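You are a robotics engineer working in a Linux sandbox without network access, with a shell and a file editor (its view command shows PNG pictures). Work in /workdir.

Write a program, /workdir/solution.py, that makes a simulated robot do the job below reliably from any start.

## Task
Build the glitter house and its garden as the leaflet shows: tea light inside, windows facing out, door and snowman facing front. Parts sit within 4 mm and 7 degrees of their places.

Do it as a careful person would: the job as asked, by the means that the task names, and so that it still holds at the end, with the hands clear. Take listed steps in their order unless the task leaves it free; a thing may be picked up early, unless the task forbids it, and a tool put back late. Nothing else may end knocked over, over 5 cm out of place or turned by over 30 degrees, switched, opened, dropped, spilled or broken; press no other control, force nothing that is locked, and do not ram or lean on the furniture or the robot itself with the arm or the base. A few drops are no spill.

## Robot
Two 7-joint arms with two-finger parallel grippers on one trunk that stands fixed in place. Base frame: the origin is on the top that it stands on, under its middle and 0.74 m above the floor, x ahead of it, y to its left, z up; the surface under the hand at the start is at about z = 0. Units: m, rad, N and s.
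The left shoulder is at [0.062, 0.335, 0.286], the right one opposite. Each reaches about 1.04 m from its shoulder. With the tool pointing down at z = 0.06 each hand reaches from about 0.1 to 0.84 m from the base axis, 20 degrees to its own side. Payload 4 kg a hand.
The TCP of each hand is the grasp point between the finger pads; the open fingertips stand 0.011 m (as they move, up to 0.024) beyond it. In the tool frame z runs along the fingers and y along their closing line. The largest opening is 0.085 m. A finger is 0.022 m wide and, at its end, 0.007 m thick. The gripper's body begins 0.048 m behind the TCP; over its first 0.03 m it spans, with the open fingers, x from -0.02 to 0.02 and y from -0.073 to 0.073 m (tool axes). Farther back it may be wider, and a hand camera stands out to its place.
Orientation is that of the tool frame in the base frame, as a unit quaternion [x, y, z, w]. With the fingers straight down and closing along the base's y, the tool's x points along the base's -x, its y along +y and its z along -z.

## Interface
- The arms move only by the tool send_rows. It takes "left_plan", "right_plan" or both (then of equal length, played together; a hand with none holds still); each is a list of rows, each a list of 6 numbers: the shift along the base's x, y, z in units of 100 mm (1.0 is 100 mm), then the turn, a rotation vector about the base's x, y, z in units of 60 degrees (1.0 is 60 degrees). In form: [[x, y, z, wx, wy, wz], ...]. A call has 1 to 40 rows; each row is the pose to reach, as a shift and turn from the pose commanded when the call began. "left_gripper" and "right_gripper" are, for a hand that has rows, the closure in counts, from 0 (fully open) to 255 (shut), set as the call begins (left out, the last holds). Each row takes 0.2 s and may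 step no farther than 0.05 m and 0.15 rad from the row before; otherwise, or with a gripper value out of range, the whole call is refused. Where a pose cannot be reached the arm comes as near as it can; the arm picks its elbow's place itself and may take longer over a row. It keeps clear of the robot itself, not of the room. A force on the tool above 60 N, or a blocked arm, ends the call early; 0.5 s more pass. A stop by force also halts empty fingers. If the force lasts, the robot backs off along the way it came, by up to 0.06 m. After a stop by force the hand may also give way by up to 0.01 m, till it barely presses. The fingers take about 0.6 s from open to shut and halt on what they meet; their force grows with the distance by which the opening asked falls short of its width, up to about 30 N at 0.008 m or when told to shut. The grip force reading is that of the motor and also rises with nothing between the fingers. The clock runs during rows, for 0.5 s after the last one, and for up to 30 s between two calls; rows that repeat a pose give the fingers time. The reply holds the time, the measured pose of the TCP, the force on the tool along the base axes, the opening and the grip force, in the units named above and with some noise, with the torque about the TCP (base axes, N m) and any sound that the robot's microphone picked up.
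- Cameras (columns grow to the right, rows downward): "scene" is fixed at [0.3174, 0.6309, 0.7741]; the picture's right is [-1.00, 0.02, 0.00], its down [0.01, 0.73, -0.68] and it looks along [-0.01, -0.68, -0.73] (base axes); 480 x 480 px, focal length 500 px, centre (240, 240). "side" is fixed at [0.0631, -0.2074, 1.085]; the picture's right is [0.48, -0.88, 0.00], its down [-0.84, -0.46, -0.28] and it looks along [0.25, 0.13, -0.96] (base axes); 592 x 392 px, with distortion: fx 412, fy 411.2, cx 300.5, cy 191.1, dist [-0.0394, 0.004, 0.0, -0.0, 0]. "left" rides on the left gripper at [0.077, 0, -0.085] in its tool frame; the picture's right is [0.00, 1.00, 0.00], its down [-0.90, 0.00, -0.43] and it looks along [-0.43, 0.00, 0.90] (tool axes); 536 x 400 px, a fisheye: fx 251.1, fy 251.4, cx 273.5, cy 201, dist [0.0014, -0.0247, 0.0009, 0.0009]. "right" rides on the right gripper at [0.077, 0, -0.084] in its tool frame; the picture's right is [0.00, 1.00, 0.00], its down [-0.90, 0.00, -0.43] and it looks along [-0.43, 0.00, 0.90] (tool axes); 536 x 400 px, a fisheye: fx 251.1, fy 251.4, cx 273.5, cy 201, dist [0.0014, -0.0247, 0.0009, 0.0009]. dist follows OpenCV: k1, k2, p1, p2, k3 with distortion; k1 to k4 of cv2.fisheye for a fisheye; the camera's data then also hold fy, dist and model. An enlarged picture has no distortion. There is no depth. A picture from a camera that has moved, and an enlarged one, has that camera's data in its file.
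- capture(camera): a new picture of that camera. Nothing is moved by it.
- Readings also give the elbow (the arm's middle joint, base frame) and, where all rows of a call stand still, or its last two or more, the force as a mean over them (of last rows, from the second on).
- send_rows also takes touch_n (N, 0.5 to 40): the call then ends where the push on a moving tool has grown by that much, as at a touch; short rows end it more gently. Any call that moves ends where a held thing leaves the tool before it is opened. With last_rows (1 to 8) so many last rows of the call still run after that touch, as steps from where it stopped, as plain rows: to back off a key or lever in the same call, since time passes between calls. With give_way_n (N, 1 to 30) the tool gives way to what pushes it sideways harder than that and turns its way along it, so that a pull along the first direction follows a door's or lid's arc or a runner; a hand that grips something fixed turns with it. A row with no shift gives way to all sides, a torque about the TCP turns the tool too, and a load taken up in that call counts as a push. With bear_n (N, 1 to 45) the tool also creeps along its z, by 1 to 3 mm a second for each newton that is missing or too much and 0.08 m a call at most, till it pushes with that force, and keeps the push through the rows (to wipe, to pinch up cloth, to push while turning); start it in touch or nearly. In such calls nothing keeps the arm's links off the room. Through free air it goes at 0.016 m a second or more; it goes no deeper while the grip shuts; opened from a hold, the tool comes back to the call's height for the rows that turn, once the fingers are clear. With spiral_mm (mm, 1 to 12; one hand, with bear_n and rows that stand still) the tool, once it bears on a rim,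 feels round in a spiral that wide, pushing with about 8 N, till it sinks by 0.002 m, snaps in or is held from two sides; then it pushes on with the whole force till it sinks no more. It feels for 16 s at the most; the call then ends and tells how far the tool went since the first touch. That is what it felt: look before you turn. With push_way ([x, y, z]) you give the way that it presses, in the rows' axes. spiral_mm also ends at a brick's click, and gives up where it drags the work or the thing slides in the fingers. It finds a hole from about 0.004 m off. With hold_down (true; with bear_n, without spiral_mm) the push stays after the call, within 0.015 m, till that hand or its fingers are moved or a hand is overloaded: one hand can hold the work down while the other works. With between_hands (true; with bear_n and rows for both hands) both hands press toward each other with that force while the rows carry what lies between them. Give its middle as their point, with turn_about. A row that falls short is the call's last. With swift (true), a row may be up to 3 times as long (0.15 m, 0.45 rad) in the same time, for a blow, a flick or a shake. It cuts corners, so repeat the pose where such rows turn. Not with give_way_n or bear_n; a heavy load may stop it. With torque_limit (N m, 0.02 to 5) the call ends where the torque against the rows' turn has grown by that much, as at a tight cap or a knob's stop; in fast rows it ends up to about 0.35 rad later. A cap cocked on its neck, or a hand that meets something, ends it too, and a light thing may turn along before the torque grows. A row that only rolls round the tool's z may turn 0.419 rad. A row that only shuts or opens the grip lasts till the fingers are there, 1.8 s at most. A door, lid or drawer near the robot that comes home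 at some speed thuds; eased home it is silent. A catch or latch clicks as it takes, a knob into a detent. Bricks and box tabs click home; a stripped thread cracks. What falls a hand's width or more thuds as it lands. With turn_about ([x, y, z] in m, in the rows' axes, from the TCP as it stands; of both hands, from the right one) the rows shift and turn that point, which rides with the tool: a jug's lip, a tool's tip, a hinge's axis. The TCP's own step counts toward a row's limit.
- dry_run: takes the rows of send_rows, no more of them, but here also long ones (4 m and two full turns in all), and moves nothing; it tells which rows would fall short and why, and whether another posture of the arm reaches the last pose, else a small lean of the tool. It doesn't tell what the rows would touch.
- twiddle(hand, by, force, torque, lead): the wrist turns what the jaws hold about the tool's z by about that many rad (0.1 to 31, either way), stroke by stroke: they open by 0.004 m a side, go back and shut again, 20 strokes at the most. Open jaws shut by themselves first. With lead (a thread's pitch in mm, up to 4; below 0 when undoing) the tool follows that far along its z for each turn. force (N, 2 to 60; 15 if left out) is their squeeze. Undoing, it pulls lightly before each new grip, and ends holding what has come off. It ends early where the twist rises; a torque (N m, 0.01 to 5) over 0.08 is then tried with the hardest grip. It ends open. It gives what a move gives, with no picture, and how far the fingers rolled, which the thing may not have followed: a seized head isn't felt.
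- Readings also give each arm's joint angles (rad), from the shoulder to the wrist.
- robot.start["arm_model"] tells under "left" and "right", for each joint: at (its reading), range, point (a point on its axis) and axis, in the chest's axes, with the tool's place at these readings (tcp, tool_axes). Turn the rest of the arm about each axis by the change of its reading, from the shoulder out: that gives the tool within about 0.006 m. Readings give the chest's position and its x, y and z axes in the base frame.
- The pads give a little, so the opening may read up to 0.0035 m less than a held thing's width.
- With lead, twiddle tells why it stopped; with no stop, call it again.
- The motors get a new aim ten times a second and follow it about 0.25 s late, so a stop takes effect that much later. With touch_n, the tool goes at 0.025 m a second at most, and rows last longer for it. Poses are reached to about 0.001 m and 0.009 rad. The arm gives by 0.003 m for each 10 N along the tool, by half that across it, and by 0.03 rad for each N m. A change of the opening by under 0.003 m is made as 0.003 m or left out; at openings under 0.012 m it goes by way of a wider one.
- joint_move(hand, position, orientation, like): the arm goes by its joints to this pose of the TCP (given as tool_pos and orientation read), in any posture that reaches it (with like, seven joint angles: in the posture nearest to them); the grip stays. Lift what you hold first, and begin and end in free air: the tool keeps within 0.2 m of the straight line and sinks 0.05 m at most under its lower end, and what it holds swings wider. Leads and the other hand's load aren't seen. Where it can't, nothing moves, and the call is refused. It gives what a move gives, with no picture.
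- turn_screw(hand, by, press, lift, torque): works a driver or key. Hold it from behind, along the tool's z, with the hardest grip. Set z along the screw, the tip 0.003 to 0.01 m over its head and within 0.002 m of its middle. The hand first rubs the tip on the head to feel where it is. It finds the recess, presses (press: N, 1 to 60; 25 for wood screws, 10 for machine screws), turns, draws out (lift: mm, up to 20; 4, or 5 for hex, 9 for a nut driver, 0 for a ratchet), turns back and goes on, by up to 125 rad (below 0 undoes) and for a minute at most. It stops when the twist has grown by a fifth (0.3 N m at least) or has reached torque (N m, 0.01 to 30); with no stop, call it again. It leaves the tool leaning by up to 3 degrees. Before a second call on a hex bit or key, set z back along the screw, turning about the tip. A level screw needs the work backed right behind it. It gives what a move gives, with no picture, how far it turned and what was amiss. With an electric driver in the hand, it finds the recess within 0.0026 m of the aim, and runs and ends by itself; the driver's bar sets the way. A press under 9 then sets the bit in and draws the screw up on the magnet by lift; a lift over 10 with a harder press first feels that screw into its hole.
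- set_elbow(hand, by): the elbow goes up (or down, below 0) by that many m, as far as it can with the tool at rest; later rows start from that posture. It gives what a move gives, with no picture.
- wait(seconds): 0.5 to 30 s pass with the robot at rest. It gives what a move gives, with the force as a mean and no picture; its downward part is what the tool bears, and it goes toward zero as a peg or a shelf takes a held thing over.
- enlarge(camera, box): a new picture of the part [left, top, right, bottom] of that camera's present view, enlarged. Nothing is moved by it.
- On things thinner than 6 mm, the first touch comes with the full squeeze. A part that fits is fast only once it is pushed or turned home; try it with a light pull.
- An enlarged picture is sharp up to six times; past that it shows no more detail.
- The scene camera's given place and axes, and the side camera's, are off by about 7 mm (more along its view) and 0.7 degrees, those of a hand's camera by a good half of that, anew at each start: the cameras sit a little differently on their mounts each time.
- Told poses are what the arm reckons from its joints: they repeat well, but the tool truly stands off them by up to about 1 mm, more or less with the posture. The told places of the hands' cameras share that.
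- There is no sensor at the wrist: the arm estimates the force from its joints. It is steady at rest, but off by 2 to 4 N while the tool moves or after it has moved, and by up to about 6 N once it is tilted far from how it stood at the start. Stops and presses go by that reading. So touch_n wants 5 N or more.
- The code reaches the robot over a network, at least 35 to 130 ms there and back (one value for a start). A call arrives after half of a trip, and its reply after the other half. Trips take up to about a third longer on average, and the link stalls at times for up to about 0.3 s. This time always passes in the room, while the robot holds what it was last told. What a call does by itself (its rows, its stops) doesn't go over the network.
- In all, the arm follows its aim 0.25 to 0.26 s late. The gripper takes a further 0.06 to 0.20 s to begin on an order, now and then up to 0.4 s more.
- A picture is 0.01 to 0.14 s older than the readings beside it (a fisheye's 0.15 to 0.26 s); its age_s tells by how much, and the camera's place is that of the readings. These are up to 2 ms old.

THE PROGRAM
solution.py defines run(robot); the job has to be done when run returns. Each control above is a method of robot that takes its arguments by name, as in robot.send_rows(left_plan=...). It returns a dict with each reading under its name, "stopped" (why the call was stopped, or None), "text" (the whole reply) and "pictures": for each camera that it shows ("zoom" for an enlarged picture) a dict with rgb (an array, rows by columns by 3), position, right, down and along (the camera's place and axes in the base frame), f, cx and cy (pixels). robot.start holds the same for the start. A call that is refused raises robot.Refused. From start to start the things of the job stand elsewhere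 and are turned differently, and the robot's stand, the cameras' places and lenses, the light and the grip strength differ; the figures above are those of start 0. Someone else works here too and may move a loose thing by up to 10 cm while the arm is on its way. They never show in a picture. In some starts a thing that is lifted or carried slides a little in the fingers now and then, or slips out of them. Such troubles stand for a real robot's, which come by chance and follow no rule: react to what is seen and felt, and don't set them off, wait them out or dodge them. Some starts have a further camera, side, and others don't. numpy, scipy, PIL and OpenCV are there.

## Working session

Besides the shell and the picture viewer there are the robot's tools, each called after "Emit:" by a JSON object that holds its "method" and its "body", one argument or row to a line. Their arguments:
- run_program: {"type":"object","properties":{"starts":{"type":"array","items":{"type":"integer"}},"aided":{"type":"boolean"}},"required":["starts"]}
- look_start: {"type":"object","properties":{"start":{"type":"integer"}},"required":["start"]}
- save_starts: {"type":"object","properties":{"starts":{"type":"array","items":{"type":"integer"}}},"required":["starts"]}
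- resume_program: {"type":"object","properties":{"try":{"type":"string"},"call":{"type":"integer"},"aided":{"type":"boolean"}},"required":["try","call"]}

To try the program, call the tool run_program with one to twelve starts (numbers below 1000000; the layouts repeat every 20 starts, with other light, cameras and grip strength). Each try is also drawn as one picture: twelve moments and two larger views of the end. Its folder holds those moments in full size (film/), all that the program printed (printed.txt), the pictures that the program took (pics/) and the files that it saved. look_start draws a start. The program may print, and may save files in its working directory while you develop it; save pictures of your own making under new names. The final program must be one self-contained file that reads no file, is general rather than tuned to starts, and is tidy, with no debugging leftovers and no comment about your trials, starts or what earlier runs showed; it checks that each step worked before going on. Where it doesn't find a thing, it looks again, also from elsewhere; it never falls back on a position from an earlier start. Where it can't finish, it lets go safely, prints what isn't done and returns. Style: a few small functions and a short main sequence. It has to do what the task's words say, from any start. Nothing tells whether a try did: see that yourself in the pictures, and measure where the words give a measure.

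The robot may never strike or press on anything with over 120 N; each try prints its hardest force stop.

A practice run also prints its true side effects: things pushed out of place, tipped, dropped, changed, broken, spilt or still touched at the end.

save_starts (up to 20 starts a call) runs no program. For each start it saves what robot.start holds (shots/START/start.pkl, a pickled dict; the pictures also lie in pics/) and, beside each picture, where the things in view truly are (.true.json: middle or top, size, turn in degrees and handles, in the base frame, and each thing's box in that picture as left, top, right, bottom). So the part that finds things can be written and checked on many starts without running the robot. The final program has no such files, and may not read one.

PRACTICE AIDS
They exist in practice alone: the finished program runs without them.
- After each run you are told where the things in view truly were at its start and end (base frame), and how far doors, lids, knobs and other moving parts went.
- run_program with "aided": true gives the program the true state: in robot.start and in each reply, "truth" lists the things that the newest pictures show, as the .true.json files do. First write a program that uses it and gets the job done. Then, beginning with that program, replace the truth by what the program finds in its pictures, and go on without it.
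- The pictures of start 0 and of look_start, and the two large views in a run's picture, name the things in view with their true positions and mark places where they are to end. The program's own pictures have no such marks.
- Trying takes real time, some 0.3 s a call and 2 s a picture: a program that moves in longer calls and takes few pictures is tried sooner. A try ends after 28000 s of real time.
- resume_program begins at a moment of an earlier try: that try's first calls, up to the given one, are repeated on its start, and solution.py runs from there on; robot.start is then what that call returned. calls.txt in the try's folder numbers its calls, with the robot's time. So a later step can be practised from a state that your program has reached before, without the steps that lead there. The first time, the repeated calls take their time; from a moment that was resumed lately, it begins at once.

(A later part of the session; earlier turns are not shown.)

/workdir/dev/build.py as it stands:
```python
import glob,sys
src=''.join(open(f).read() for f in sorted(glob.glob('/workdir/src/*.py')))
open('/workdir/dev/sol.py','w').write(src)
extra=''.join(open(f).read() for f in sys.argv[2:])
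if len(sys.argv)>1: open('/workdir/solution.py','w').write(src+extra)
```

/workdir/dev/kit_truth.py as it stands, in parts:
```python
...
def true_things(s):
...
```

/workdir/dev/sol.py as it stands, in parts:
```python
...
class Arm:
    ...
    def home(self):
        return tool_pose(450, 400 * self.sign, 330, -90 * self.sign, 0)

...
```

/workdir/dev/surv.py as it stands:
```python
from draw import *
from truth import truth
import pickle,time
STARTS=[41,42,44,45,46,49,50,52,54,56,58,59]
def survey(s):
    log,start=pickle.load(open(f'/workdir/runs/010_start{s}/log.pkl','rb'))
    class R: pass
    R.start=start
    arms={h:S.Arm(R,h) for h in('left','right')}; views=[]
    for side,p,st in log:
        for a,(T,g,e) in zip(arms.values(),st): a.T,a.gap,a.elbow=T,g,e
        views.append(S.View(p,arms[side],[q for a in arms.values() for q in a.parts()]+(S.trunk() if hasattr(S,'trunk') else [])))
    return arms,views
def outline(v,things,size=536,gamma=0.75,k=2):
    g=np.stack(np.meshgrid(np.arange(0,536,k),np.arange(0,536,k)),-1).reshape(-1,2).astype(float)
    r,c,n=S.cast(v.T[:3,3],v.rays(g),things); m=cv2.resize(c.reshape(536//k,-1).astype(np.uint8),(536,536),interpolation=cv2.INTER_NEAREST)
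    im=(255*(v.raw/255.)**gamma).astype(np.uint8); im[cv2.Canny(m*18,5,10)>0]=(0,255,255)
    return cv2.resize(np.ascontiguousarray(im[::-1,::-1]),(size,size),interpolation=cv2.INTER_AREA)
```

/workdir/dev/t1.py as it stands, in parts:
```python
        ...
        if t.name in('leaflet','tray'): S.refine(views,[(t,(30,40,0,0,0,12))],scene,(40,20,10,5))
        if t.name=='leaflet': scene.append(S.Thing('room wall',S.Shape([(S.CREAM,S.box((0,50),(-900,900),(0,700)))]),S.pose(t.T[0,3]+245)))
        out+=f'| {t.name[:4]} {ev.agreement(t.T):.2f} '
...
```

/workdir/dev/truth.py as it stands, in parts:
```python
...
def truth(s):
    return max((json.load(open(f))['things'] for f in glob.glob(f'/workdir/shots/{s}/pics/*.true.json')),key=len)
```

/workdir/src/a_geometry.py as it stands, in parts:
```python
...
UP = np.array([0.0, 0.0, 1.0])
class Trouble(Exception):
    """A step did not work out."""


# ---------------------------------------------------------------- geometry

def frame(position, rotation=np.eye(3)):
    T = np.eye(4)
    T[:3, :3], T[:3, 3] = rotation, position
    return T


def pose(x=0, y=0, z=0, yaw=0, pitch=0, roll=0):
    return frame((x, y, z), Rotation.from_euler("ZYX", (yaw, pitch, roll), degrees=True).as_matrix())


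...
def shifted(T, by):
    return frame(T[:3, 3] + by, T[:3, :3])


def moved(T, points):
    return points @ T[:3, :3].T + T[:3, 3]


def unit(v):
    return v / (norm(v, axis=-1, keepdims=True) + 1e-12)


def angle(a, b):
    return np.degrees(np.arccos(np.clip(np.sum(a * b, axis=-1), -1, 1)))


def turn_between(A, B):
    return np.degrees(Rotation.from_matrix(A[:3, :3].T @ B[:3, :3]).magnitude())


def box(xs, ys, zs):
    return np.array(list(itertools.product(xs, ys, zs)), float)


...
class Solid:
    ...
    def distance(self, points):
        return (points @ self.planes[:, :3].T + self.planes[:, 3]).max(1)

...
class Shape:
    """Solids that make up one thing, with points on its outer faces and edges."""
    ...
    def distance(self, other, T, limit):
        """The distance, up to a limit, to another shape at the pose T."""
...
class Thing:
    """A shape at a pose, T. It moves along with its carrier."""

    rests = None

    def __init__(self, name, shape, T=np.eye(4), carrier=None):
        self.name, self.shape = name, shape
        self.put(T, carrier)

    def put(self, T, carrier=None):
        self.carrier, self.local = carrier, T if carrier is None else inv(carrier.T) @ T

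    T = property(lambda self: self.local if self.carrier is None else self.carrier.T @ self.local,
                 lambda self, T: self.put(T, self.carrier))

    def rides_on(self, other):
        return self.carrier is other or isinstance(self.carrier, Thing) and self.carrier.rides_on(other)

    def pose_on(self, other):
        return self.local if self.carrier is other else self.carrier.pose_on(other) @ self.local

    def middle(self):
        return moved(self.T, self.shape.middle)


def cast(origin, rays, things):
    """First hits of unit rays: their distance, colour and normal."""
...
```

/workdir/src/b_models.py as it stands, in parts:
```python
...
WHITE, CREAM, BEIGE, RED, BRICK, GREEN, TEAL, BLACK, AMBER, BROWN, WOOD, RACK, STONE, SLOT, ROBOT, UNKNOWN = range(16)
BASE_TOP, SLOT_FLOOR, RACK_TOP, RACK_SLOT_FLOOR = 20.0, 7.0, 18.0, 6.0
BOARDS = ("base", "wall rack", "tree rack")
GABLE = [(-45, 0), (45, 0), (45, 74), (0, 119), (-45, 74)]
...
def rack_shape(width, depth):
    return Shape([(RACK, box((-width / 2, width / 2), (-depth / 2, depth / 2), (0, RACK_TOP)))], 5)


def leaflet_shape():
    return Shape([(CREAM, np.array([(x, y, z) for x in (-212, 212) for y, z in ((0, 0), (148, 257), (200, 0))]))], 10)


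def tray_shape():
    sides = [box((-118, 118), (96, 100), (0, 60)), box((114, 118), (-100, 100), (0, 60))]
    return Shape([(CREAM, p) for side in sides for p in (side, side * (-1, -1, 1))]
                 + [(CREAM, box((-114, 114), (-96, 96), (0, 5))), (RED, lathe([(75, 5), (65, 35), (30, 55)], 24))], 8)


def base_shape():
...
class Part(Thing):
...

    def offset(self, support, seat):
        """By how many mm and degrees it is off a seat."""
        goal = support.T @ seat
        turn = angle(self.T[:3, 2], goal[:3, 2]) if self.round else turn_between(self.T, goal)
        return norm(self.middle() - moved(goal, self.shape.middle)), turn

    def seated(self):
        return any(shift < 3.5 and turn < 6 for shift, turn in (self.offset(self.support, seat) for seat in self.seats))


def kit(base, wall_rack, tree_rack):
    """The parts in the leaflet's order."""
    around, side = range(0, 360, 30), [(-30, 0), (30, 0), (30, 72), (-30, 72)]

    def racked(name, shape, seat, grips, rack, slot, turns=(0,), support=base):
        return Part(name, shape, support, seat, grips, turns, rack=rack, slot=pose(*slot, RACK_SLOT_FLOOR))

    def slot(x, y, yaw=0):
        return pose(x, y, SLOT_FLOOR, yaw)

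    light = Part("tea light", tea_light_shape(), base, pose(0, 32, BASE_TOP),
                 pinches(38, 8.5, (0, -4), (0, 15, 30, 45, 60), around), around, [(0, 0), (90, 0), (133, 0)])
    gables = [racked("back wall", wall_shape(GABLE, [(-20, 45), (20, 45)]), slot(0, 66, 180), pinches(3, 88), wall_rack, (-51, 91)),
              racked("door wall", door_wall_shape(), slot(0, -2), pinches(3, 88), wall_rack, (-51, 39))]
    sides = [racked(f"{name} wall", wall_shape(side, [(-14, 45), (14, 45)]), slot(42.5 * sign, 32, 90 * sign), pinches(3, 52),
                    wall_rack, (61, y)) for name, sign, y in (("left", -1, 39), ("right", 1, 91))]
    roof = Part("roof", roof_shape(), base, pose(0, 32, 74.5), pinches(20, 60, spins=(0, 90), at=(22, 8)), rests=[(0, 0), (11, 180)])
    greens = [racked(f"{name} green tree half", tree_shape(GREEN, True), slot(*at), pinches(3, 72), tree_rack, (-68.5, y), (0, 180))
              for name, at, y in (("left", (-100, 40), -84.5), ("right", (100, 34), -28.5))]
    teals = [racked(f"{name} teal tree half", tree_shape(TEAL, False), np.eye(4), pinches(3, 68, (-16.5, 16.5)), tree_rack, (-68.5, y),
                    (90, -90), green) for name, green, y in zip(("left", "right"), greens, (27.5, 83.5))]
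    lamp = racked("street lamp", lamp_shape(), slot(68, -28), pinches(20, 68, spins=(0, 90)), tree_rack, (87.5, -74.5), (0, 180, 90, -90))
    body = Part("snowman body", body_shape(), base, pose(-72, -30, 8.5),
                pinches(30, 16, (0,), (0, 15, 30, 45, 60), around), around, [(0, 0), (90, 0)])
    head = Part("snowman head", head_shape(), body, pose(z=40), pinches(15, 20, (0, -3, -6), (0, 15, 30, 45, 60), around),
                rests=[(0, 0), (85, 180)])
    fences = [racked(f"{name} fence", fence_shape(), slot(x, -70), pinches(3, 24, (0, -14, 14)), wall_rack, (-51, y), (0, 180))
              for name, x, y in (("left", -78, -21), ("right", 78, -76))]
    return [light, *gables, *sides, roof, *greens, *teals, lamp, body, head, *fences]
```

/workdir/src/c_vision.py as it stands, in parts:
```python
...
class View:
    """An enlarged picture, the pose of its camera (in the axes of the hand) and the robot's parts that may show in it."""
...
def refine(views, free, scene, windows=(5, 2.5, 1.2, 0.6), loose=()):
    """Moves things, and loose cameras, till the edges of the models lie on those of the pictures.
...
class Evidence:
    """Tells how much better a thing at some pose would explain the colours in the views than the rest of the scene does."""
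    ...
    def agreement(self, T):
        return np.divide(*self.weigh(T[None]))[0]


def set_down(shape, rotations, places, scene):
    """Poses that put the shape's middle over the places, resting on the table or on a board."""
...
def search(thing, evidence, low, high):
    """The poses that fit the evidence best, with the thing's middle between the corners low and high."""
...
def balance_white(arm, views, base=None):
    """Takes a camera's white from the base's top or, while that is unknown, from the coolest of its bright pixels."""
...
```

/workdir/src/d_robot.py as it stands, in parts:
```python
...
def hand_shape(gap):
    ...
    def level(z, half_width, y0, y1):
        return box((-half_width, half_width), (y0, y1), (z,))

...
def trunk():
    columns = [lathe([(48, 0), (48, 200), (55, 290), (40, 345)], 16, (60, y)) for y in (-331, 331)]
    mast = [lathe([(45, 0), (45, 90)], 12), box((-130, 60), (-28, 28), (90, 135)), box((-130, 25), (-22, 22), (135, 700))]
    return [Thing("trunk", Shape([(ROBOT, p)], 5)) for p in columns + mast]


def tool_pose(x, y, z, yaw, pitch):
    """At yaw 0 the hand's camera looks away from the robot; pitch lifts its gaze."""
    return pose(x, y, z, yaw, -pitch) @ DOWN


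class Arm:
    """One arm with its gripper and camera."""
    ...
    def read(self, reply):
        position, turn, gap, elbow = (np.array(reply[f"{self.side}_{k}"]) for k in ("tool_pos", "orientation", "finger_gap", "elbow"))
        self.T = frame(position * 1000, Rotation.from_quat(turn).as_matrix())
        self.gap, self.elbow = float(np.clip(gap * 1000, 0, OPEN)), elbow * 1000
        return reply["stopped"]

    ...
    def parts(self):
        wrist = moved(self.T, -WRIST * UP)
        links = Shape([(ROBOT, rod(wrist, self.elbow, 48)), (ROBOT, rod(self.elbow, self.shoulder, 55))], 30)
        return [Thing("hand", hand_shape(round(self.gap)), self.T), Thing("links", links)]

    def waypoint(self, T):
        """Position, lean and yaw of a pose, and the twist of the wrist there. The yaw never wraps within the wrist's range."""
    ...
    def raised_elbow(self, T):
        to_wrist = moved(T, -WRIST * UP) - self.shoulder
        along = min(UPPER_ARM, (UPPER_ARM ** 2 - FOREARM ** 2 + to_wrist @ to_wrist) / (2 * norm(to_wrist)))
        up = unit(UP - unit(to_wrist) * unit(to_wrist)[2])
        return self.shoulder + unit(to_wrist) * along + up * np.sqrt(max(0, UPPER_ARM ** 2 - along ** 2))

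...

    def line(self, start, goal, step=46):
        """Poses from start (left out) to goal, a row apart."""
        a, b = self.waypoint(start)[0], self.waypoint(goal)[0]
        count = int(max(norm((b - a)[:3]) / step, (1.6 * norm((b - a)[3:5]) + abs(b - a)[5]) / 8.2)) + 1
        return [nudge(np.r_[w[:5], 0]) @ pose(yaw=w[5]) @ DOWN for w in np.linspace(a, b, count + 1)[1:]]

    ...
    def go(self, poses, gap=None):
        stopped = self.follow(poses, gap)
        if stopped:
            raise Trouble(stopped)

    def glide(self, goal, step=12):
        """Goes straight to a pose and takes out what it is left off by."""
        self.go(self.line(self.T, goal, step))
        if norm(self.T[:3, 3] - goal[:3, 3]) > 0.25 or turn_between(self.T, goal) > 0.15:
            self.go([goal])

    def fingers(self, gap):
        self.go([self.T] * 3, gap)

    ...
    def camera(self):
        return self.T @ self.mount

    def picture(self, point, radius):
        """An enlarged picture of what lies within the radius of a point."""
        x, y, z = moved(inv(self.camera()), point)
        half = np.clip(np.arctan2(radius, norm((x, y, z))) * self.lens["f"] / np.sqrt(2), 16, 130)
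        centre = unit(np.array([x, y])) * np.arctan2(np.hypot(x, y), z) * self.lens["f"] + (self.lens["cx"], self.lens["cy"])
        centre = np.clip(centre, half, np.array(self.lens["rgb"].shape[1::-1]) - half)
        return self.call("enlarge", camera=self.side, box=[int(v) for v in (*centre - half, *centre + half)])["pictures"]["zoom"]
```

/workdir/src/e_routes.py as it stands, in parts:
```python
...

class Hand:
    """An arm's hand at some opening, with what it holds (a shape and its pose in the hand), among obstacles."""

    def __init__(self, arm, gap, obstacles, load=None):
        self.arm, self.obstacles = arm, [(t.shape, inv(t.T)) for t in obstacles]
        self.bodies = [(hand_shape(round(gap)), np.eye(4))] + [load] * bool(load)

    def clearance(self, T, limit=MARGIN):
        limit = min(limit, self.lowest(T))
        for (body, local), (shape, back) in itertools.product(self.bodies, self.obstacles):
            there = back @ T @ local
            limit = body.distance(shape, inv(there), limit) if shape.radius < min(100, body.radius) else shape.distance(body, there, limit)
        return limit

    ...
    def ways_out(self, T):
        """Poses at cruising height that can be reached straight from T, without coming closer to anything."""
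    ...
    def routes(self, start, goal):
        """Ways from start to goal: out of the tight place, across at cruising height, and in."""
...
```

```bash
cd /workdir && sed -i 's/pinches(38, 8.5, (0, -4),/pinches(38, 8.5, (0, 4),/; s/pinches(15, 20, (0, -3, -6),/pinches(15, 20, (0, 3, 6),/' src/b_models.py && cat > src/f_finding.py <<'EOF'


# ---------------------------------------------------------------- looking for things

TOUR = [(450, 400, 330, 270, 0), (330, 0, 250, 230, 0), (220, 30, 250, 140, 10), (330, 130, 250, 50, 0),
        (190, 200, 300, 35, 30), (330, 470, 300, 110, 0), (240, 330, 320, 190, 15)]
TABLE_TOP = (0, -620), (620, 620)


class Cell:
    """The two arms, and the things that they have found."""

    def __init__(self, robot):
        self.arms = [Arm(robot, "left"), Arm(robot, "right")]
        self.table = Thing("table", Shape([(UNKNOWN, box((-50, 800), (-900, 900), (-20, 0)))]))
        self.base = Thing("base", base_shape())
        self.racks = [Thing("wall rack", rack_shape(220, 222)), Thing("tree rack", rack_shape(215, 213))]
        self.parts = kit(self.base, *self.racks)
        self.scene = []

    def other(self, arm):
        return self.arms[arm is self.arms[0]]

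    def load(self, arm):
        return next((part for part in self.parts if part.carrier is arm), None)

    def obstacles(self, arm, *but):
        return [t for t in self.scene if t.carrier is not arm and t not in but] + trunk() + self.other(arm).parts()

    def hand(self, arm, gap=None):
        load = self.load(arm)
        return Hand(arm, gap or arm.gap, self.obstacles(arm), load and (load.shape, load.local))

    def travel(self, arm, goal, gap=None):
        """Takes a hand to a pose if there is a clear way, and tells whether there was."""
        route = next((r for r in itertools.islice(self.hand(arm, gap).routes(arm.T, goal), 3) if arm.reaches(r)), None)
        if route:
            arm.go(route, gap)
        return bool(route)

    def park(self, *arms):
        for arm in arms:
            if self.load(arm) is None and norm(arm.T - arm.home) > 2:
                if not self.travel(arm, arm.home):
                    arm.go(arm.line(arm.T, next(self.hand(arm).ways_out(shifted(arm.T, 5 * UP)), arm.T), 20))
                if norm(arm.T - arm.home) > 2 or norm(arm.elbow - arm.raised_elbow(arm.home)) > 70:
                    arm.reset_posture()

    def view(self, arm, point, radius):
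        return View(arm.picture(point, radius), arm, [p for a in self.arms for p in a.parts()] + trunk())

    def tour(self):
        """Wide views of the whole table."""
        views = []
        for arm in self.arms:
            self.park(self.other(arm))
            for x, y, z, yaw, pitch in TOUR * (self.load(arm) is None):
                if self.travel(arm, tool_pose(x, y * arm.sign, z, yaw * arm.sign, pitch)):
                    views.append(self.view(arm, moved(arm.camera(), np.array([0, -100, 300])), 400))
        return views

    def face(self, thing, arms, unlike=(), hidden_by=()):
        """Takes a free hand to where its camera sees most of a thing, from another side than the views unlike. Returns the arm."""
        middle, options = thing.middle(), []
        faces = thing.shape.faces[np.random.default_rng(0).choice(len(thing.shape.faces), 150)]
        points, normals = moved(thing.T, faces[:, :3]), faces[:, 3:] @ thing.T[:3, :3].T
        screens = [t for t in self.scene if t.name != thing.name and t.carrier not in self.arms] + [thing, *hidden_by, *trunk()]
        for azimuth, slope in itertools.product(range(0, 360, 20), (20, 38, 52, 63)):
            toward = pose(yaw=azimuth, pitch=slope)[:3, 2]
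            eye = middle + toward * (230 + thing.shape.radius)
            seen = np.mean(np.maximum(0, normals @ toward) * (cast(eye, unit(points - eye), screens)[0] > norm(points - eye, axis=1) - 1))
            alike = sum(max(0, 75 - angle(toward, unit(view.T[:3, 3] - middle))) for view in unlike)
            for arm, aside in itertools.product([a for a in arms if self.load(a) is None], (0, -25, 25)):
                T = tool_pose(*eye, azimuth + 180 + aside, slope - 37) @ frame(-arm.mount[:3, 3])
                effort = norm((arm.waypoint(T)[0] - arm.waypoint(arm.T)[0]) / (50, 50, 50, 15, 15, 15)) + 20 * arm.strain(T) ** 4
                if arm.strain(T) < 0.95:
                    options.append((-40 * np.log(seen + 0.005) + alike + effort + abs(aside) / 5 + abs(slope - 42) / 4, arm, T))
        clear = ((arm, T) for _, arm, T in sorted(options, key=lambda o: o[0]) if self.hand(arm).clearance(T, 25) >= 25)
        for arm, T in itertools.islice(clear, 25):
            self.park(self.other(arm))
            if self.travel(arm, T):
                return arm
        raise Trouble(f"no place to see the {thing.name} from")

    def look_round(self, thing, radius):
        views = []
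        for _ in range(2):
            views.append(self.view(self.face(thing, self.arms, views), thing.middle(), radius))
        return views

    def spot(self, thing, views, region=TABLE_TOP):
        """Puts a thing where it fits the views best, and tells how well that is."""
        self.scene += [t for t in (thing, *self.parts) if (t is thing or t.rides_on(thing)) and t not in self.scene]
        evidence = Evidence(thing, views, self.scene)
        thing.T = search(thing, evidence, *region)[0]
        return evidence.agreement(thing.T)

    def examine(self, thing):
        """Fits a thing closely to two fresh views. Returns them, and whether it was there."""
        views = self.look_round(thing, thing.shape.radius + 25)
        evidence, fits = Evidence(thing, views, self.scene), []
        for T in search(thing, evidence, thing.middle()[:2] - 25, thing.middle()[:2] + 25)[:4]:
            thing.T = T
            edges, = refine(views, [(thing, thing.freedom)], self.scene)
            fits.append((edges, evidence.agreement(thing.T), thing.T))
        edges, colours, thing.T = max(fits, key=lambda fit: fit[0] + fit[1])
        return views, edges > 0.4 and colours > 0.25

    def find(self, thing, views, region=TABLE_TOP):
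        """Looks closely at the likeliest places in the views till the thing is found."""
        for _ in range(3):
            self.spot(thing, views, region)
            closer, found = self.examine(thing)
            if found:
                return True
            views = views + closer
        return False

    def find_again(self, thing):
        near = thing.middle()[:2] - 130, thing.middle()[:2] + 130
        if not self.find(thing, self.look_round(thing, thing.shape.radius + 140), near) and not self.find(thing, self.tour()):
            raise Trouble(f"the {thing.name} is nowhere to be seen")

    def calibrate(self, views):
        """Finds the base, and by it each camera's white and its true place on the hand."""
        groups = [(arm, [view for view in views if view.arm is arm]) for arm in self.arms]
        for arm, own in groups:
            balance_white(arm, own)
        if self.spot(self.base, views) < 0.5:
            raise Trouble("the base is nowhere to be seen")
        for windows in ((12, 8, 4, 2), (2, 1, 0.6)):
            refine(views, [(self.base, (20, 20, 0, 0, 0, 5))], self.scene, windows, [(own, (6, 6, 8, 0.5, 0.5, 0.5)) for _, own in groups])
        for arm, own in groups:
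            balance_white(arm, own, self.base)
            arm.correction = inv(own[0].told) @ own[0].T

    def mark_surroundings(self, views):
        leaflet, tray = Thing("leaflet", leaflet_shape()), Thing("tray", tray_shape())
        for thing, region in ((leaflet, TABLE_TOP), (tray, ((0, -850), (620, 850)))):
            if self.spot(thing, views, region) < 0.25:
                self.scene.remove(thing)
            else:
                refine(views, [(thing, (30, 40, 0, 0, 0, 12))], self.scene, (40, 20, 10, 5))
        tray.shape = Shape([(UNKNOWN, box((-120, 120), (-112, 112), (0, 75)))], 10)
        self.scene.append(Thing("room wall", Shape([(CREAM, box((0, 50), (-900, 900), (0, 700)))]), pose(max(700, leaflet.T[0, 3] + 245))))

    def survey(self):
        for arm in self.arms:
            arm.go(arm.line(arm.T, shifted(arm.T, UP * (330 - arm.T[2, 3]))))
            arm.reset_posture()
        views = self.tour()
        self.calibrate(views)
        self.mark_surroundings(views)
        for rack in reversed(self.racks):
            if self.spot(rack, views) < 0.15:
                self.find_again(rack)
            refine(views, [(rack, rack.freedom)], self.scene, (8, 4, 2, 1))
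        loose = sorted((part for part in self.parts if part.carrier is None), key=lambda part: -part.shape.radius)
        for part in loose:
            self.spot(part, views)
        for part in loose:
            if not self.examine(part)[1] and not self.find(part, views):
                self.find_again(part)
EOF
cat > src/g_building.py <<'EOF'


# ---------------------------------------------------------------- building

PLAY, BACK_OFF, LIFT = 12.0, 60.0, 22.0
Plan = namedtuple("Plan", "arm grip support seat")


class Builder(Cell):
    """Takes the parts to their seats."""

    def destinations(self, part):
        """The part's seats; after those, free places on the table, from which it can be gripped anew."""
        yield part.support, part.seats
        others = [t for t in self.scene + trunk() if t is not part]
        spots = sorted(itertools.product(range(130, 500, 30), range(-240, 241, 40)), key=lambda spot: sum(spot * np.array([0.2, 0])) + 0.1 * abs(spot[1])
                       - min(t.shape.distance(part.shape, inv(t.T) @ pose(*spot, 20), 90) for t in others))
        for tilt, _ in part.rests[:2]:
            turns = np.array([pose(yaw=yaw, roll=tilt) @ pose(yaw=90) @ inv(part.level()) for yaw in range(0, 360, 30)])[:, :3, :3]
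            yield self.table, [T for spot in spots[:2] for T in set_down(part.shape, turns, np.tile(spot, (len(turns), 1)), [])]

    def room(self, arm, grip, T, obstacles):
        """The hand's clearance at a part at the pose T: open round it, and shut on it on the way straight up."""
        T, shut = T @ grip.T, Hand(arm, grip.width, obstacles)
        least = Hand(arm, grip.width + PLAY, obstacles).clearance(T, 8)
        for rise in range(0, 60, 12):
            least = shut.clearance(shifted(T, rise * UP), least) if least > 1 else 0
        return least

    def hover(self, plan, part, obstacles):
        """The least height over the seat at which the part is still clear of everything."""
        hand = Hand(plan.arm, plan.grip.width, obstacles, (part.shape, inv(plan.grip.T)))
        tight = (h for h in range(140, 0, -3) if hand.clearance(plan.support.T @ pose(z=h) @ plan.seat @ plan.grip.T, 5) < 5)
        return next(tight, 5) + 3

    def workable(self, plan, part, obstacles):
        """Whether the arm has a clear way to the part, on to its seat and out again."""
        arm, grip, seat = plan.arm, plan.grip, plan.support.T @ plan.seat
        start, goal = part.T @ grip.T, seat @ grip.T
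        over = plan.support.T @ pose(z=self.hover(plan, part, obstacles)) @ plan.seat @ grip.T
        there = next(Hand(arm, grip.width + PLAY, obstacles + [part]).routes(arm.T, start), None)
        across = there and next(Hand(arm, grip.width, obstacles, (part.shape, inv(grip.T))).routes(shifted(start, LIFT * UP), over), None)
        out = across and list(itertools.islice(Hand(arm, grip.width + PLAY, obstacles + [Thing("", part.shape, seat)]).ways_out(goal), 1))
        return out and arm.reaches(there + across + [goal] + out)

    def choose(self, part):
        """The arm, grip and seat with the most room and the least strain."""
        grips = [grip._replace(T=part.level() @ grip.T) for grip in part.grips]
        obstacles = {arm: self.obstacles(arm, part) for arm in self.arms}
        takes = []
        for arm, grip in itertools.product(self.arms, grips):
            strain = arm.strain(part.T @ grip.T)
            room = self.room(arm, grip, part.T, obstacles[arm]) if strain < 1 else 0
            takes += [(grip.cost + 20 * strain ** 4 + 60 / room, arm, grip)] if room > 1 else []
        for support, seats in self.destinations(part):
            queue, tries = [], 0
            for (cost, arm, grip), (k, seat) in itertools.product(takes, enumerate(seats)):
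                strain = arm.strain(support.T @ seat @ grip.T)
                if strain < 1:
                    heapq.heappush(queue, (cost + 20 * strain ** 4 + 4 * k * (len(seats) < 5), len(queue), False, Plan(arm, grip, support, seat)))
            while queue and tries < 20:
                cost, k, weighed, plan = heapq.heappop(queue)
                if not weighed:
                    room = self.room(plan.arm, plan.grip, support.T @ plan.seat, obstacles[plan.arm])
                    if room > 1:
                        heapq.heappush(queue, (cost + 60 / room - 60 / 8, k, True, plan))
                elif self.workable(plan, part, obstacles[plan.arm]):
                    return plan
                tries += weighed
        raise Trouble(f"no way to grip the {part.name}")

    def pick(self, part, plan):
        arm, grip = plan.arm, plan.grip
        goal = part.T @ grip.T
        way = next(self.hand(arm, grip.width + PLAY).ways_out(goal))[:3, 3] - goal[:3, 3]
        if not self.travel(arm, shifted(goal, unit(way) * BACK_OFF), grip.width + PLAY):
            raise Trouble(f"no way to the {part.name}")
        self.check(part, [self.view(arm, part.middle(), part.shape.radius + 25)])
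        goal = part.T @ grip.T
        arm.go(arm.line(arm.T, shifted(goal, unit(way) * (BACK_OFF - 15))))
        arm.glide(goal, 10)
        arm.fingers(0)
        if abs(arm.gap - grip.width) > (1.6 if grip.width < 5 else 3.5):
            self.let_go(arm, grip.width + PLAY)
            raise Lost(part)
        part.put(arm.T @ inv(grip.T), arm)
        arm.go(arm.line(arm.T, shifted(arm.T, LIFT * UP), 6))

    def check(self, part, views):
        """Fits a part, and what carries it, to views; they have to be about where they were thought to be."""
        carrier = [(part.carrier, (2, 2, 0.5, 0, 0, 1))] if part.carrier else []
        free = carrier + [(part, np.multiply(part.freedom, 0.15 if carrier else 0.3))]
        if refine(views, free, self.scene, (4, 2, 1, 0.6))[-1] < 0.35:
            raise Lost(part)

    def measure(self, part, plan):
        """Fits the held part, the base and the part's support to what both hands see."""
        focus = (part.middle() + moved(plan.support.T @ plan.seat, part.shape.middle) + part.T[:3, 3]) / 3
        radius = part.shape.radius + norm(part.middle() - focus) + 25
        views = [self.view(arm, focus, radius) for arm in (plan.arm, self.other(plan.arm))]
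        free = [(self.base, (2, 2, 1, 0.1, 0.1, 1))] if plan.support is not self.table else []
        free += [(plan.support, (0.5, 0.5, 0.5, 2, 2, 0.5))] if isinstance(plan.support, Part) else []
        shares = refine(views, free + [(part, part.freedom)], self.scene, (6, 3, 1.5, 0.8, 0.6), [(views[1:], (1, 1, 1, 0.2, 0.2, 0.2))])
        if min(shares) < 0.3:
            raise Trouble(f"the {part.name} or its seat is not where it should be")

    def place(self, part, plan):
        arm, support, seat = plan.arm, plan.support, plan.seat

        def goal(height):
            return support.T @ pose(z=height) @ seat @ inv(part.local)

        height = self.hover(plan, part, self.obstacles(arm))
        if not self.travel(arm, goal(height)):
            raise Trouble(f"no way to the seat of the {part.name}")
        self.face(Thing(part.name, part.shape, support.T @ seat), [self.other(arm)],
                  hidden_by=[Thing("", hand_shape(round(arm.gap)), goal(h)) for h in (0, height)] + arm.parts()[1:])
        for _ in range(4):
            self.measure(part, plan)
            arm.glide(goal(height))
            arm.follow(arm.line(arm.T, goal(-0.3), 3), touch_n=8)
            self.measure(part, plan)
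            if part.offset(support, seat)[0] < 2.5:
                part.put(part.T, support if support is not self.table else None)
                return self.let_go(arm, plan.grip.width + PLAY)
            arm.glide(goal(height), 6)
        raise Trouble(f"the {part.name} does not go in")

    def let_go(self, arm, gap):
        arm.fingers(gap)
        out = next(self.hand(arm).ways_out(arm.T), shifted(arm.T, 100 * UP))
        arm.go(arm.line(arm.T, shifted(arm.T, unit(out[:3, 3] - arm.T[:3, 3]) * BACK_OFF), 12))

    def install(self, part):
        for _ in range(6):
            try:
                self.park(*self.arms)
                plan = self.choose(part)
                self.pick(part, plan)
                self.place(part, plan)
                refine([self.view(arm, part.middle(), part.shape.radius + 25) for arm in self.arms], [(part, part.freedom)], self.scene)
                if part.seated():
                    return
            except Lost as lost:
                self.find_again(lost.args[0])
        raise Trouble(f"the {part.name} could not be put in its place")


def run(robot):
    builder = Builder(robot)
    try:
        builder.survey()
        for part in builder.parts:
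            builder.install(part)
    except Trouble as trouble:
        print("Not done:", trouble)
    builder.park(*builder.arms)
EOF
python3 - <<'EOF'
p='/workdir/src/a_geometry.py'; s=open(p).read()
s=s.replace('''    """A step did not work out."""
''','''    """A step did not work out."""


class Lost(Trouble):
    """A thing is not where it was thought to be."""
''')
s=s.replace('''    rests = None
''','''    rests, freedom = None, (10, 10, 0, 0, 0, 4)
''')
open(p,'w').write(s)
p='/workdir/src/b_models.py'; s=open(p).read()
s=s.replace('''    def offset(self, support''','''    def level(self):
        """The turn about its own axis that makes a grip close level on a round part, however it lies."""
        return pose(yaw=np.degrees(np.arctan2(self.T[2, 1], self.T[2, 0])) if self.rests[1][0] > 45 else 0)

    def offset(self, support''')
open(p,'w').write(s)
EOF
cat > dev/fake.py <<'EOF'
# kinematic stand-in for the robot, to test the planning on all layouts
from kit_truth import *
import time
ARG=sys.argv[1:]
def true_pose(s,name,shape):
    t=[t for t in truth(s) if t['name']==name][0]; c=np.array(t['centre'])*1000; mid=shape.middle.copy()
    if 'head' in name: mid[:2]=0
    if t['tilt']==0: return S.pose(*c,t['yaw'])@S.pose(*-mid)
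    rng=np.random.default_rng(s+int(os.environ.get('SEED',0)))
    R=S.pose(yaw=t['yaw'],roll=t['tilt']) if 'roof' in name else S.pose(yaw=t['yaw']+(0 if 'SEED' not in os.environ else rng.uniform(0,360)),roll=t['tilt'])@S.pose(yaw=rng.uniform(-60,60)+180)
    return R,c
import os
class FA(S.Arm):
    clock=0
    def follow(self,poses,gap=None,**o):
        prev=self.T
        for T in poses:
            assert S.norm(T[:3,3]-prev[:3,3])<50 and S.turn_between(T,prev)<8.59; prev=T
        FA.clock+=0.2*len(poses)+0.8
        self.T=poses[-1]; self.elbow=self.raised_elbow(self.T)
        if gap is not None: self.gap=gap if gap>0 else self.gap-S.PLAY
    def reaches(self,poses): return True
    def reset_posture(self): self.T=self.home; self.elbow=self.raised_elbow(self.T)
class FB(S.Builder):
    def view(self,*a): FA.clock+=2
    def check(self,*a): pass
    def measure(self,*a): FA.clock+=4
    def choose(self,part):
        t0=time.time(); p=super().choose(part); ob=self.obstacles(p.arm,part)
        a,b=part.T@p.grip.T,p.support.T@p.seat@p.grip.T
        r=[self.room(p.arm,p.grip,T,ob) for T in (part.T,p.support.T@p.seat)]
        txt=f"{part.name[:12]}:{p.arm.side[0]}{'*' if p.support is self.table else ''} l{S.angle(a[:3,2],-S.UP):.0f}/{S.angle(b[:3,2],-S.UP):.0f} r{r[0]:.1f}/{r[1]:.1f} s{p.arm.strain(a):.2f}/{p.arm.strain(b):.2f} h{self.hover(p,part,ob)} t{time.time()-t0:.0f}"
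        if 'ALL' in os.environ or min(r)<2.5 or '*' in txt or 'l0/0' not in txt or time.time()-t0>8: print('   ',txt)
        return p
S.Arm=FA; S.refine=lambda *a,**k:[1]
for s in map(int,ARG):
    class R: start=pickle.load(open(f'/workdir/shots/{s}/start.pkl','rb'))
    b=FB(R); tn={t.name:t for t in true_things(s)}; FA.clock=0; t0=time.time()
    b.base.T=tn['snowy base'].T; b.racks[0].T=tn['left rack'].T; b.racks[1].T=tn['right rack'].T
    lf=S.Thing('leaflet',S.leaflet_shape(),S.pose(max(b.base.T[0,3]+125,480),0,0,-90))
    b.scene=[b.base,*b.racks,lf,S.Thing('room wall',S.Shape([(S.CREAM,S.box((0,50),(-900,900),(0,700)))]),S.pose(lf.T[0,3]+245))]
    for p in b.parts:
        if p.carrier is None:
            T=true_pose(s,{'tea light':'battery tea light','roof':'house roof'}.get(p.name,p.name),p.shape)
            p.T=S.set_down(p.shape,T[0][None,:3,:3],T[1][None,:2],b.scene)[0] if isinstance(T,tuple) else T
    b.scene+=b.parts
    for a in b.arms: a.reset_posture()
    print(s,'tour',len(b.tour()))
    try:
        for p in b.parts:
            if p.carrier is None: b.look_round(p,50)
        for p in b.parts: b.install(p)
    except S.Trouble as e: print('   TROUBLE',e)
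    print('   clock',round(FA.clock),'cpu',round(time.time()-t0),flush=True)
EOF
python3 dev/build.py && OMP_NUM_THREADS=1 ALL=1 python3 dev/fake.py 3 2>&1 | tail -30
```

```text
3 tour 14
Traceback (most recent call last):
  File "/workdir/dev/fake.py", line 51, in <module>
    if p.carrier is None: b.look_round(p,50)
                          ~~~~~~~~~~~~^^^^^^
  File "/workdir/dev/sol.py", line 939, in look_round
    views.append(self.view(self.face(thing, self.arms, views), thing.middle(), radius))
                           ~~~~~~~~~^^^^^^^^^^^^^^^^^^^^^^^^^
  File "/workdir/dev/sol.py", line 923, in face
    alike = sum(max(0, 75 - angle(toward, unit(view.T[:3, 3] - middle))) for view in unlike)
  File "/workdir/dev/sol.py", line 923, in <genexpr>
    alike = sum(max(0, 75 - angle(toward, unit(view.T[:3, 3] - middle))) for view in unlike)
                                               ^^^^^^
AttributeError: 'NoneType' object has no attribute 'T'
```

```bash
cd /workdir && sed -i 's/    def view(self,\*a): FA.clock+=2/    def view(self,arm,*a): FA.clock+=2; return S.Thing("",None,arm.camera())/' dev/fake.py && OMP_NUM_THREADS=1 ALL=1 timeout 500 python3 dev/fake.py 3 2>&1 | tail -30
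```

```text
3 tour 14
    tea light:r l0/0 r8.0/2.5 s0.46/0.36 h11 t12
    back wall:l l0/0 r8.0/8.0 s0.57/0.47 h20 t0
    door wall:l l0/0 r8.0/8.0 s0.60/0.43 h20 t0
    left wall:l l0/0 r8.0/8.0 s0.69/0.37 h86 t0
    right wall:l l0/0 r8.0/8.0 s0.49/0.43 h86 t0
    roof:r l0/0 r8.0/8.0 s0.57/0.49 h14 t0
    left green t:l l15/15 r8.0/8.0 s0.33/0.44 h20 t0
    right green :l l15/15 r8.0/8.0 s0.36/0.34 h20 t0
    left teal tr:l l0/0 r8.0/2.6 s0.69/0.36 h107 t1
    right teal t:r l0/0 r8.0/2.6 s0.67/0.37 h107 t1
    street lamp:l l15/15 r8.0/3.5 s0.86/0.27 h20 t1
    snowman body:l l0/0 r8.0/4.5 s0.47/0.41 h17 t2
    snowman head:l l0/0 r8.0/6.1 s0.62/0.37 h14 t3
    left fence:l l15/15 r8.0/3.9 s0.84/0.83 h20 t1
    right fence:r l15/15 r8.0/4.6 s0.63/0.85 h20 t1
   clock 945 cpu 42
```

```bash
cd /workdir && python3 - <<'EOF'
p='/workdir/src/g_building.py'; s=open(p).read()
a=s.index('    def room(self'); b=s.index('    def hover(')
s=s[:a]+'''    def room(self, arm, width, T, obstacles):
        """The hand's clearance in a grip at the pose T: open, and shut on the way straight up."""
        least, shut = Hand(arm, width + PLAY, obstacles).clearance(T, 8), Hand(arm, width, obstacles)
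        for rise in range(0, 60, 12):
            least = shut.clearance(shifted(T, rise * UP), least) if least > 1 else 0
        return least

'''+s[b:]
a=s.index('    def choose(self'); b=s.index('    def pick(')
s=s[:a]+'''    def choose(self, part):
        """The arm, grip and seat with the most room and the least strain."""
        obstacles, rooms = {arm: self.obstacles(arm, part) for arm in self.arms}, {}

        def tightness(arm, width, T):
            key = arm, width, *np.round(T[:3] * (50, 50, 50, 1)).flat
            if key not in rooms:
                rooms[key] = self.room(arm, width, T, obstacles[arm])
            return 60 / rooms[key] - 60 / 8 if rooms[key] > 1 else np.inf

        grips = [grip._replace(T=part.level() @ grip.T) for grip in part.grips]
        takes = [(grip.cost + arm.effort(part.T @ grip.T), arm, grip) for arm in self.arms for grip in grips]
        for support, seats in self.destinations(part):
            plans = [(cost + arm.effort(support.T @ seat @ grip.T) + 4 * k * (len(seats) < 5), Plan(arm, grip, support, seat))
                     for cost, arm, grip in takes if cost < np.inf for k, seat in enumerate(seats)]
            ranked = best_first(plans, lambda p: tightness(p.arm, p.grip.width, part.T @ p.grip.T),
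                                lambda p: tightness(p.arm, p.grip.width, p.support.T @ p.seat @ p.grip.T))
            for plan in itertools.islice(ranked, 20):
                if self.workable(plan, part, obstacles[plan.arm]):
                    return plan
        raise Trouble(f"no way to grip the {part.name}")

'''+s[b:]
s=s.replace('''class Builder(Cell):''','''def best_first(options, *penalties):
    """The options, given as (cost, option), by rising cost; the slow penalties are added only where they matter."""
    queue = sorted((cost, k, 0, option) for k, (cost, option) in enumerate(options))
    while queue and queue[0][0] < np.inf:
        cost, k, stage, option = heapq.heappop(queue)
        if stage == len(penalties):
            yield option
        else:
            heapq.heappush(queue, (cost + penalties[stage](option), k, stage + 1, option))


class Builder(Cell):''')
open(p,'w').write(s)
p='/workdir/src/d_robot.py'; s=open(p).read()
s=s.replace('''    def line(self''','''    def effort(self, T):
        strain = self.strain(T)
        return (max(0, strain - 0.6) * 12) ** 2 + norm(T[:2, 3] - self.home[:2, 3]) / 150 if strain < 1 else np.inf

    def line(self''')
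open(p,'w').write(s)
p='/workdir/src/f_finding.py'; s=open(p).read()
a=s.index('                effort = norm((arm.way'); b=s.index('        for arm, T in itertools.islice(clear')
s=s[:a]+'''                way = norm((arm.waypoint(T)[0] - arm.waypoint(arm.T)[0]) / (50, 50, 50, 15, 15, 15))
                options.append((-40 * np.log(seen + 0.005) + alike + way + arm.effort(T) + abs(aside) / 5 + abs(slope - 42) / 4, (arm, T)))
        clear = best_first(options, lambda option: 0 if self.hand(option[0]).clearance(option[1], 25) >= 25 else np.inf)
'''+s[b:]
open(p,'w').write(s)
# best_first belongs with the routes
p='/workdir/src/g_building.py'; s=open(p).read()
a=s.index('def best_first'); b=s.index('class Builder'); f=s[a:b]; open(p,'w').write(s[:a]+s[b:])
p='/workdir/src/e_routes.py'; s=open(p).read(); open(p,'w').write(s.replace('class Hand:',f+'class Hand:'))
EOF
cat > dev/fakeall.sh <<'EOF'
export OMP_NUM_THREADS=1 OPENBLAS_NUM_THREADS=1
python3 dev/fake.py ${1:-0 1 2 3 4 5 6 7 8 9} > /tmp/a.txt 2>&1 &
python3 dev/fake.py ${2:-10 11 12 13 14 15 16 17 18 19} > /tmp/b.txt 2>&1; wait; cat /tmp/a.txt /tmp/b.txt
EOF
python3 dev/build.py && timeout 570 bash dev/fakeall.sh | grep -v "fence:. l15/15\|lamp:. l15/15"
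```

```text
0 tour 14
Traceback (most recent call last):
  File "/workdir/dev/fake.py", line 52, in <module>
    for p in b.parts: b.install(p)
                      ~~~~~~~~~^^^
  File "/workdir/dev/sol.py", line 1161, in install
    plan = self.choose(part)
  File "/workdir/dev/fake.py", line 31, in choose
    r=[self.room(p.arm,p.grip,T,ob) for T in (part.T,p.support.T@p.seat)]
       ~~~~~~~~~^^^^^^^^^^^^^^^^^^^
  File "/workdir/dev/sol.py", line 1052, in room
    least, shut = Hand(arm, width + PLAY, obstacles).clearance(T, 8), Hand(arm, width, obstacles)
                            ~~~~~~^~~~~~
TypeError: can only concatenate tuple (not "float") to tuple
10 tour 14
Traceback (most recent call last):
  File "/workdir/dev/fake.py", line 52, in <module>
    for p in b.parts: b.install(p)
                      ~~~~~~~~~^^^
  File "/workdir/dev/sol.py", line 1161, in install
    plan = self.choose(part)
  File "/workdir/dev/fake.py", line 31, in choose
    r=[self.room(p.arm,p.grip,T,ob) for T in (part.T,p.support.T@p.seat)]
       ~~~~~~~~~^^^^^^^^^^^^^^^^^^^
  File "/workdir/dev/sol.py", line 1052, in room
    least, shut = Hand(arm, width + PLAY, obstacles).clearance(T, 8), Hand(arm, width, obstacles)
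                            ~~~~~~^~~~~~
TypeError: can only concatenate tuple (not "float") to tuple
```

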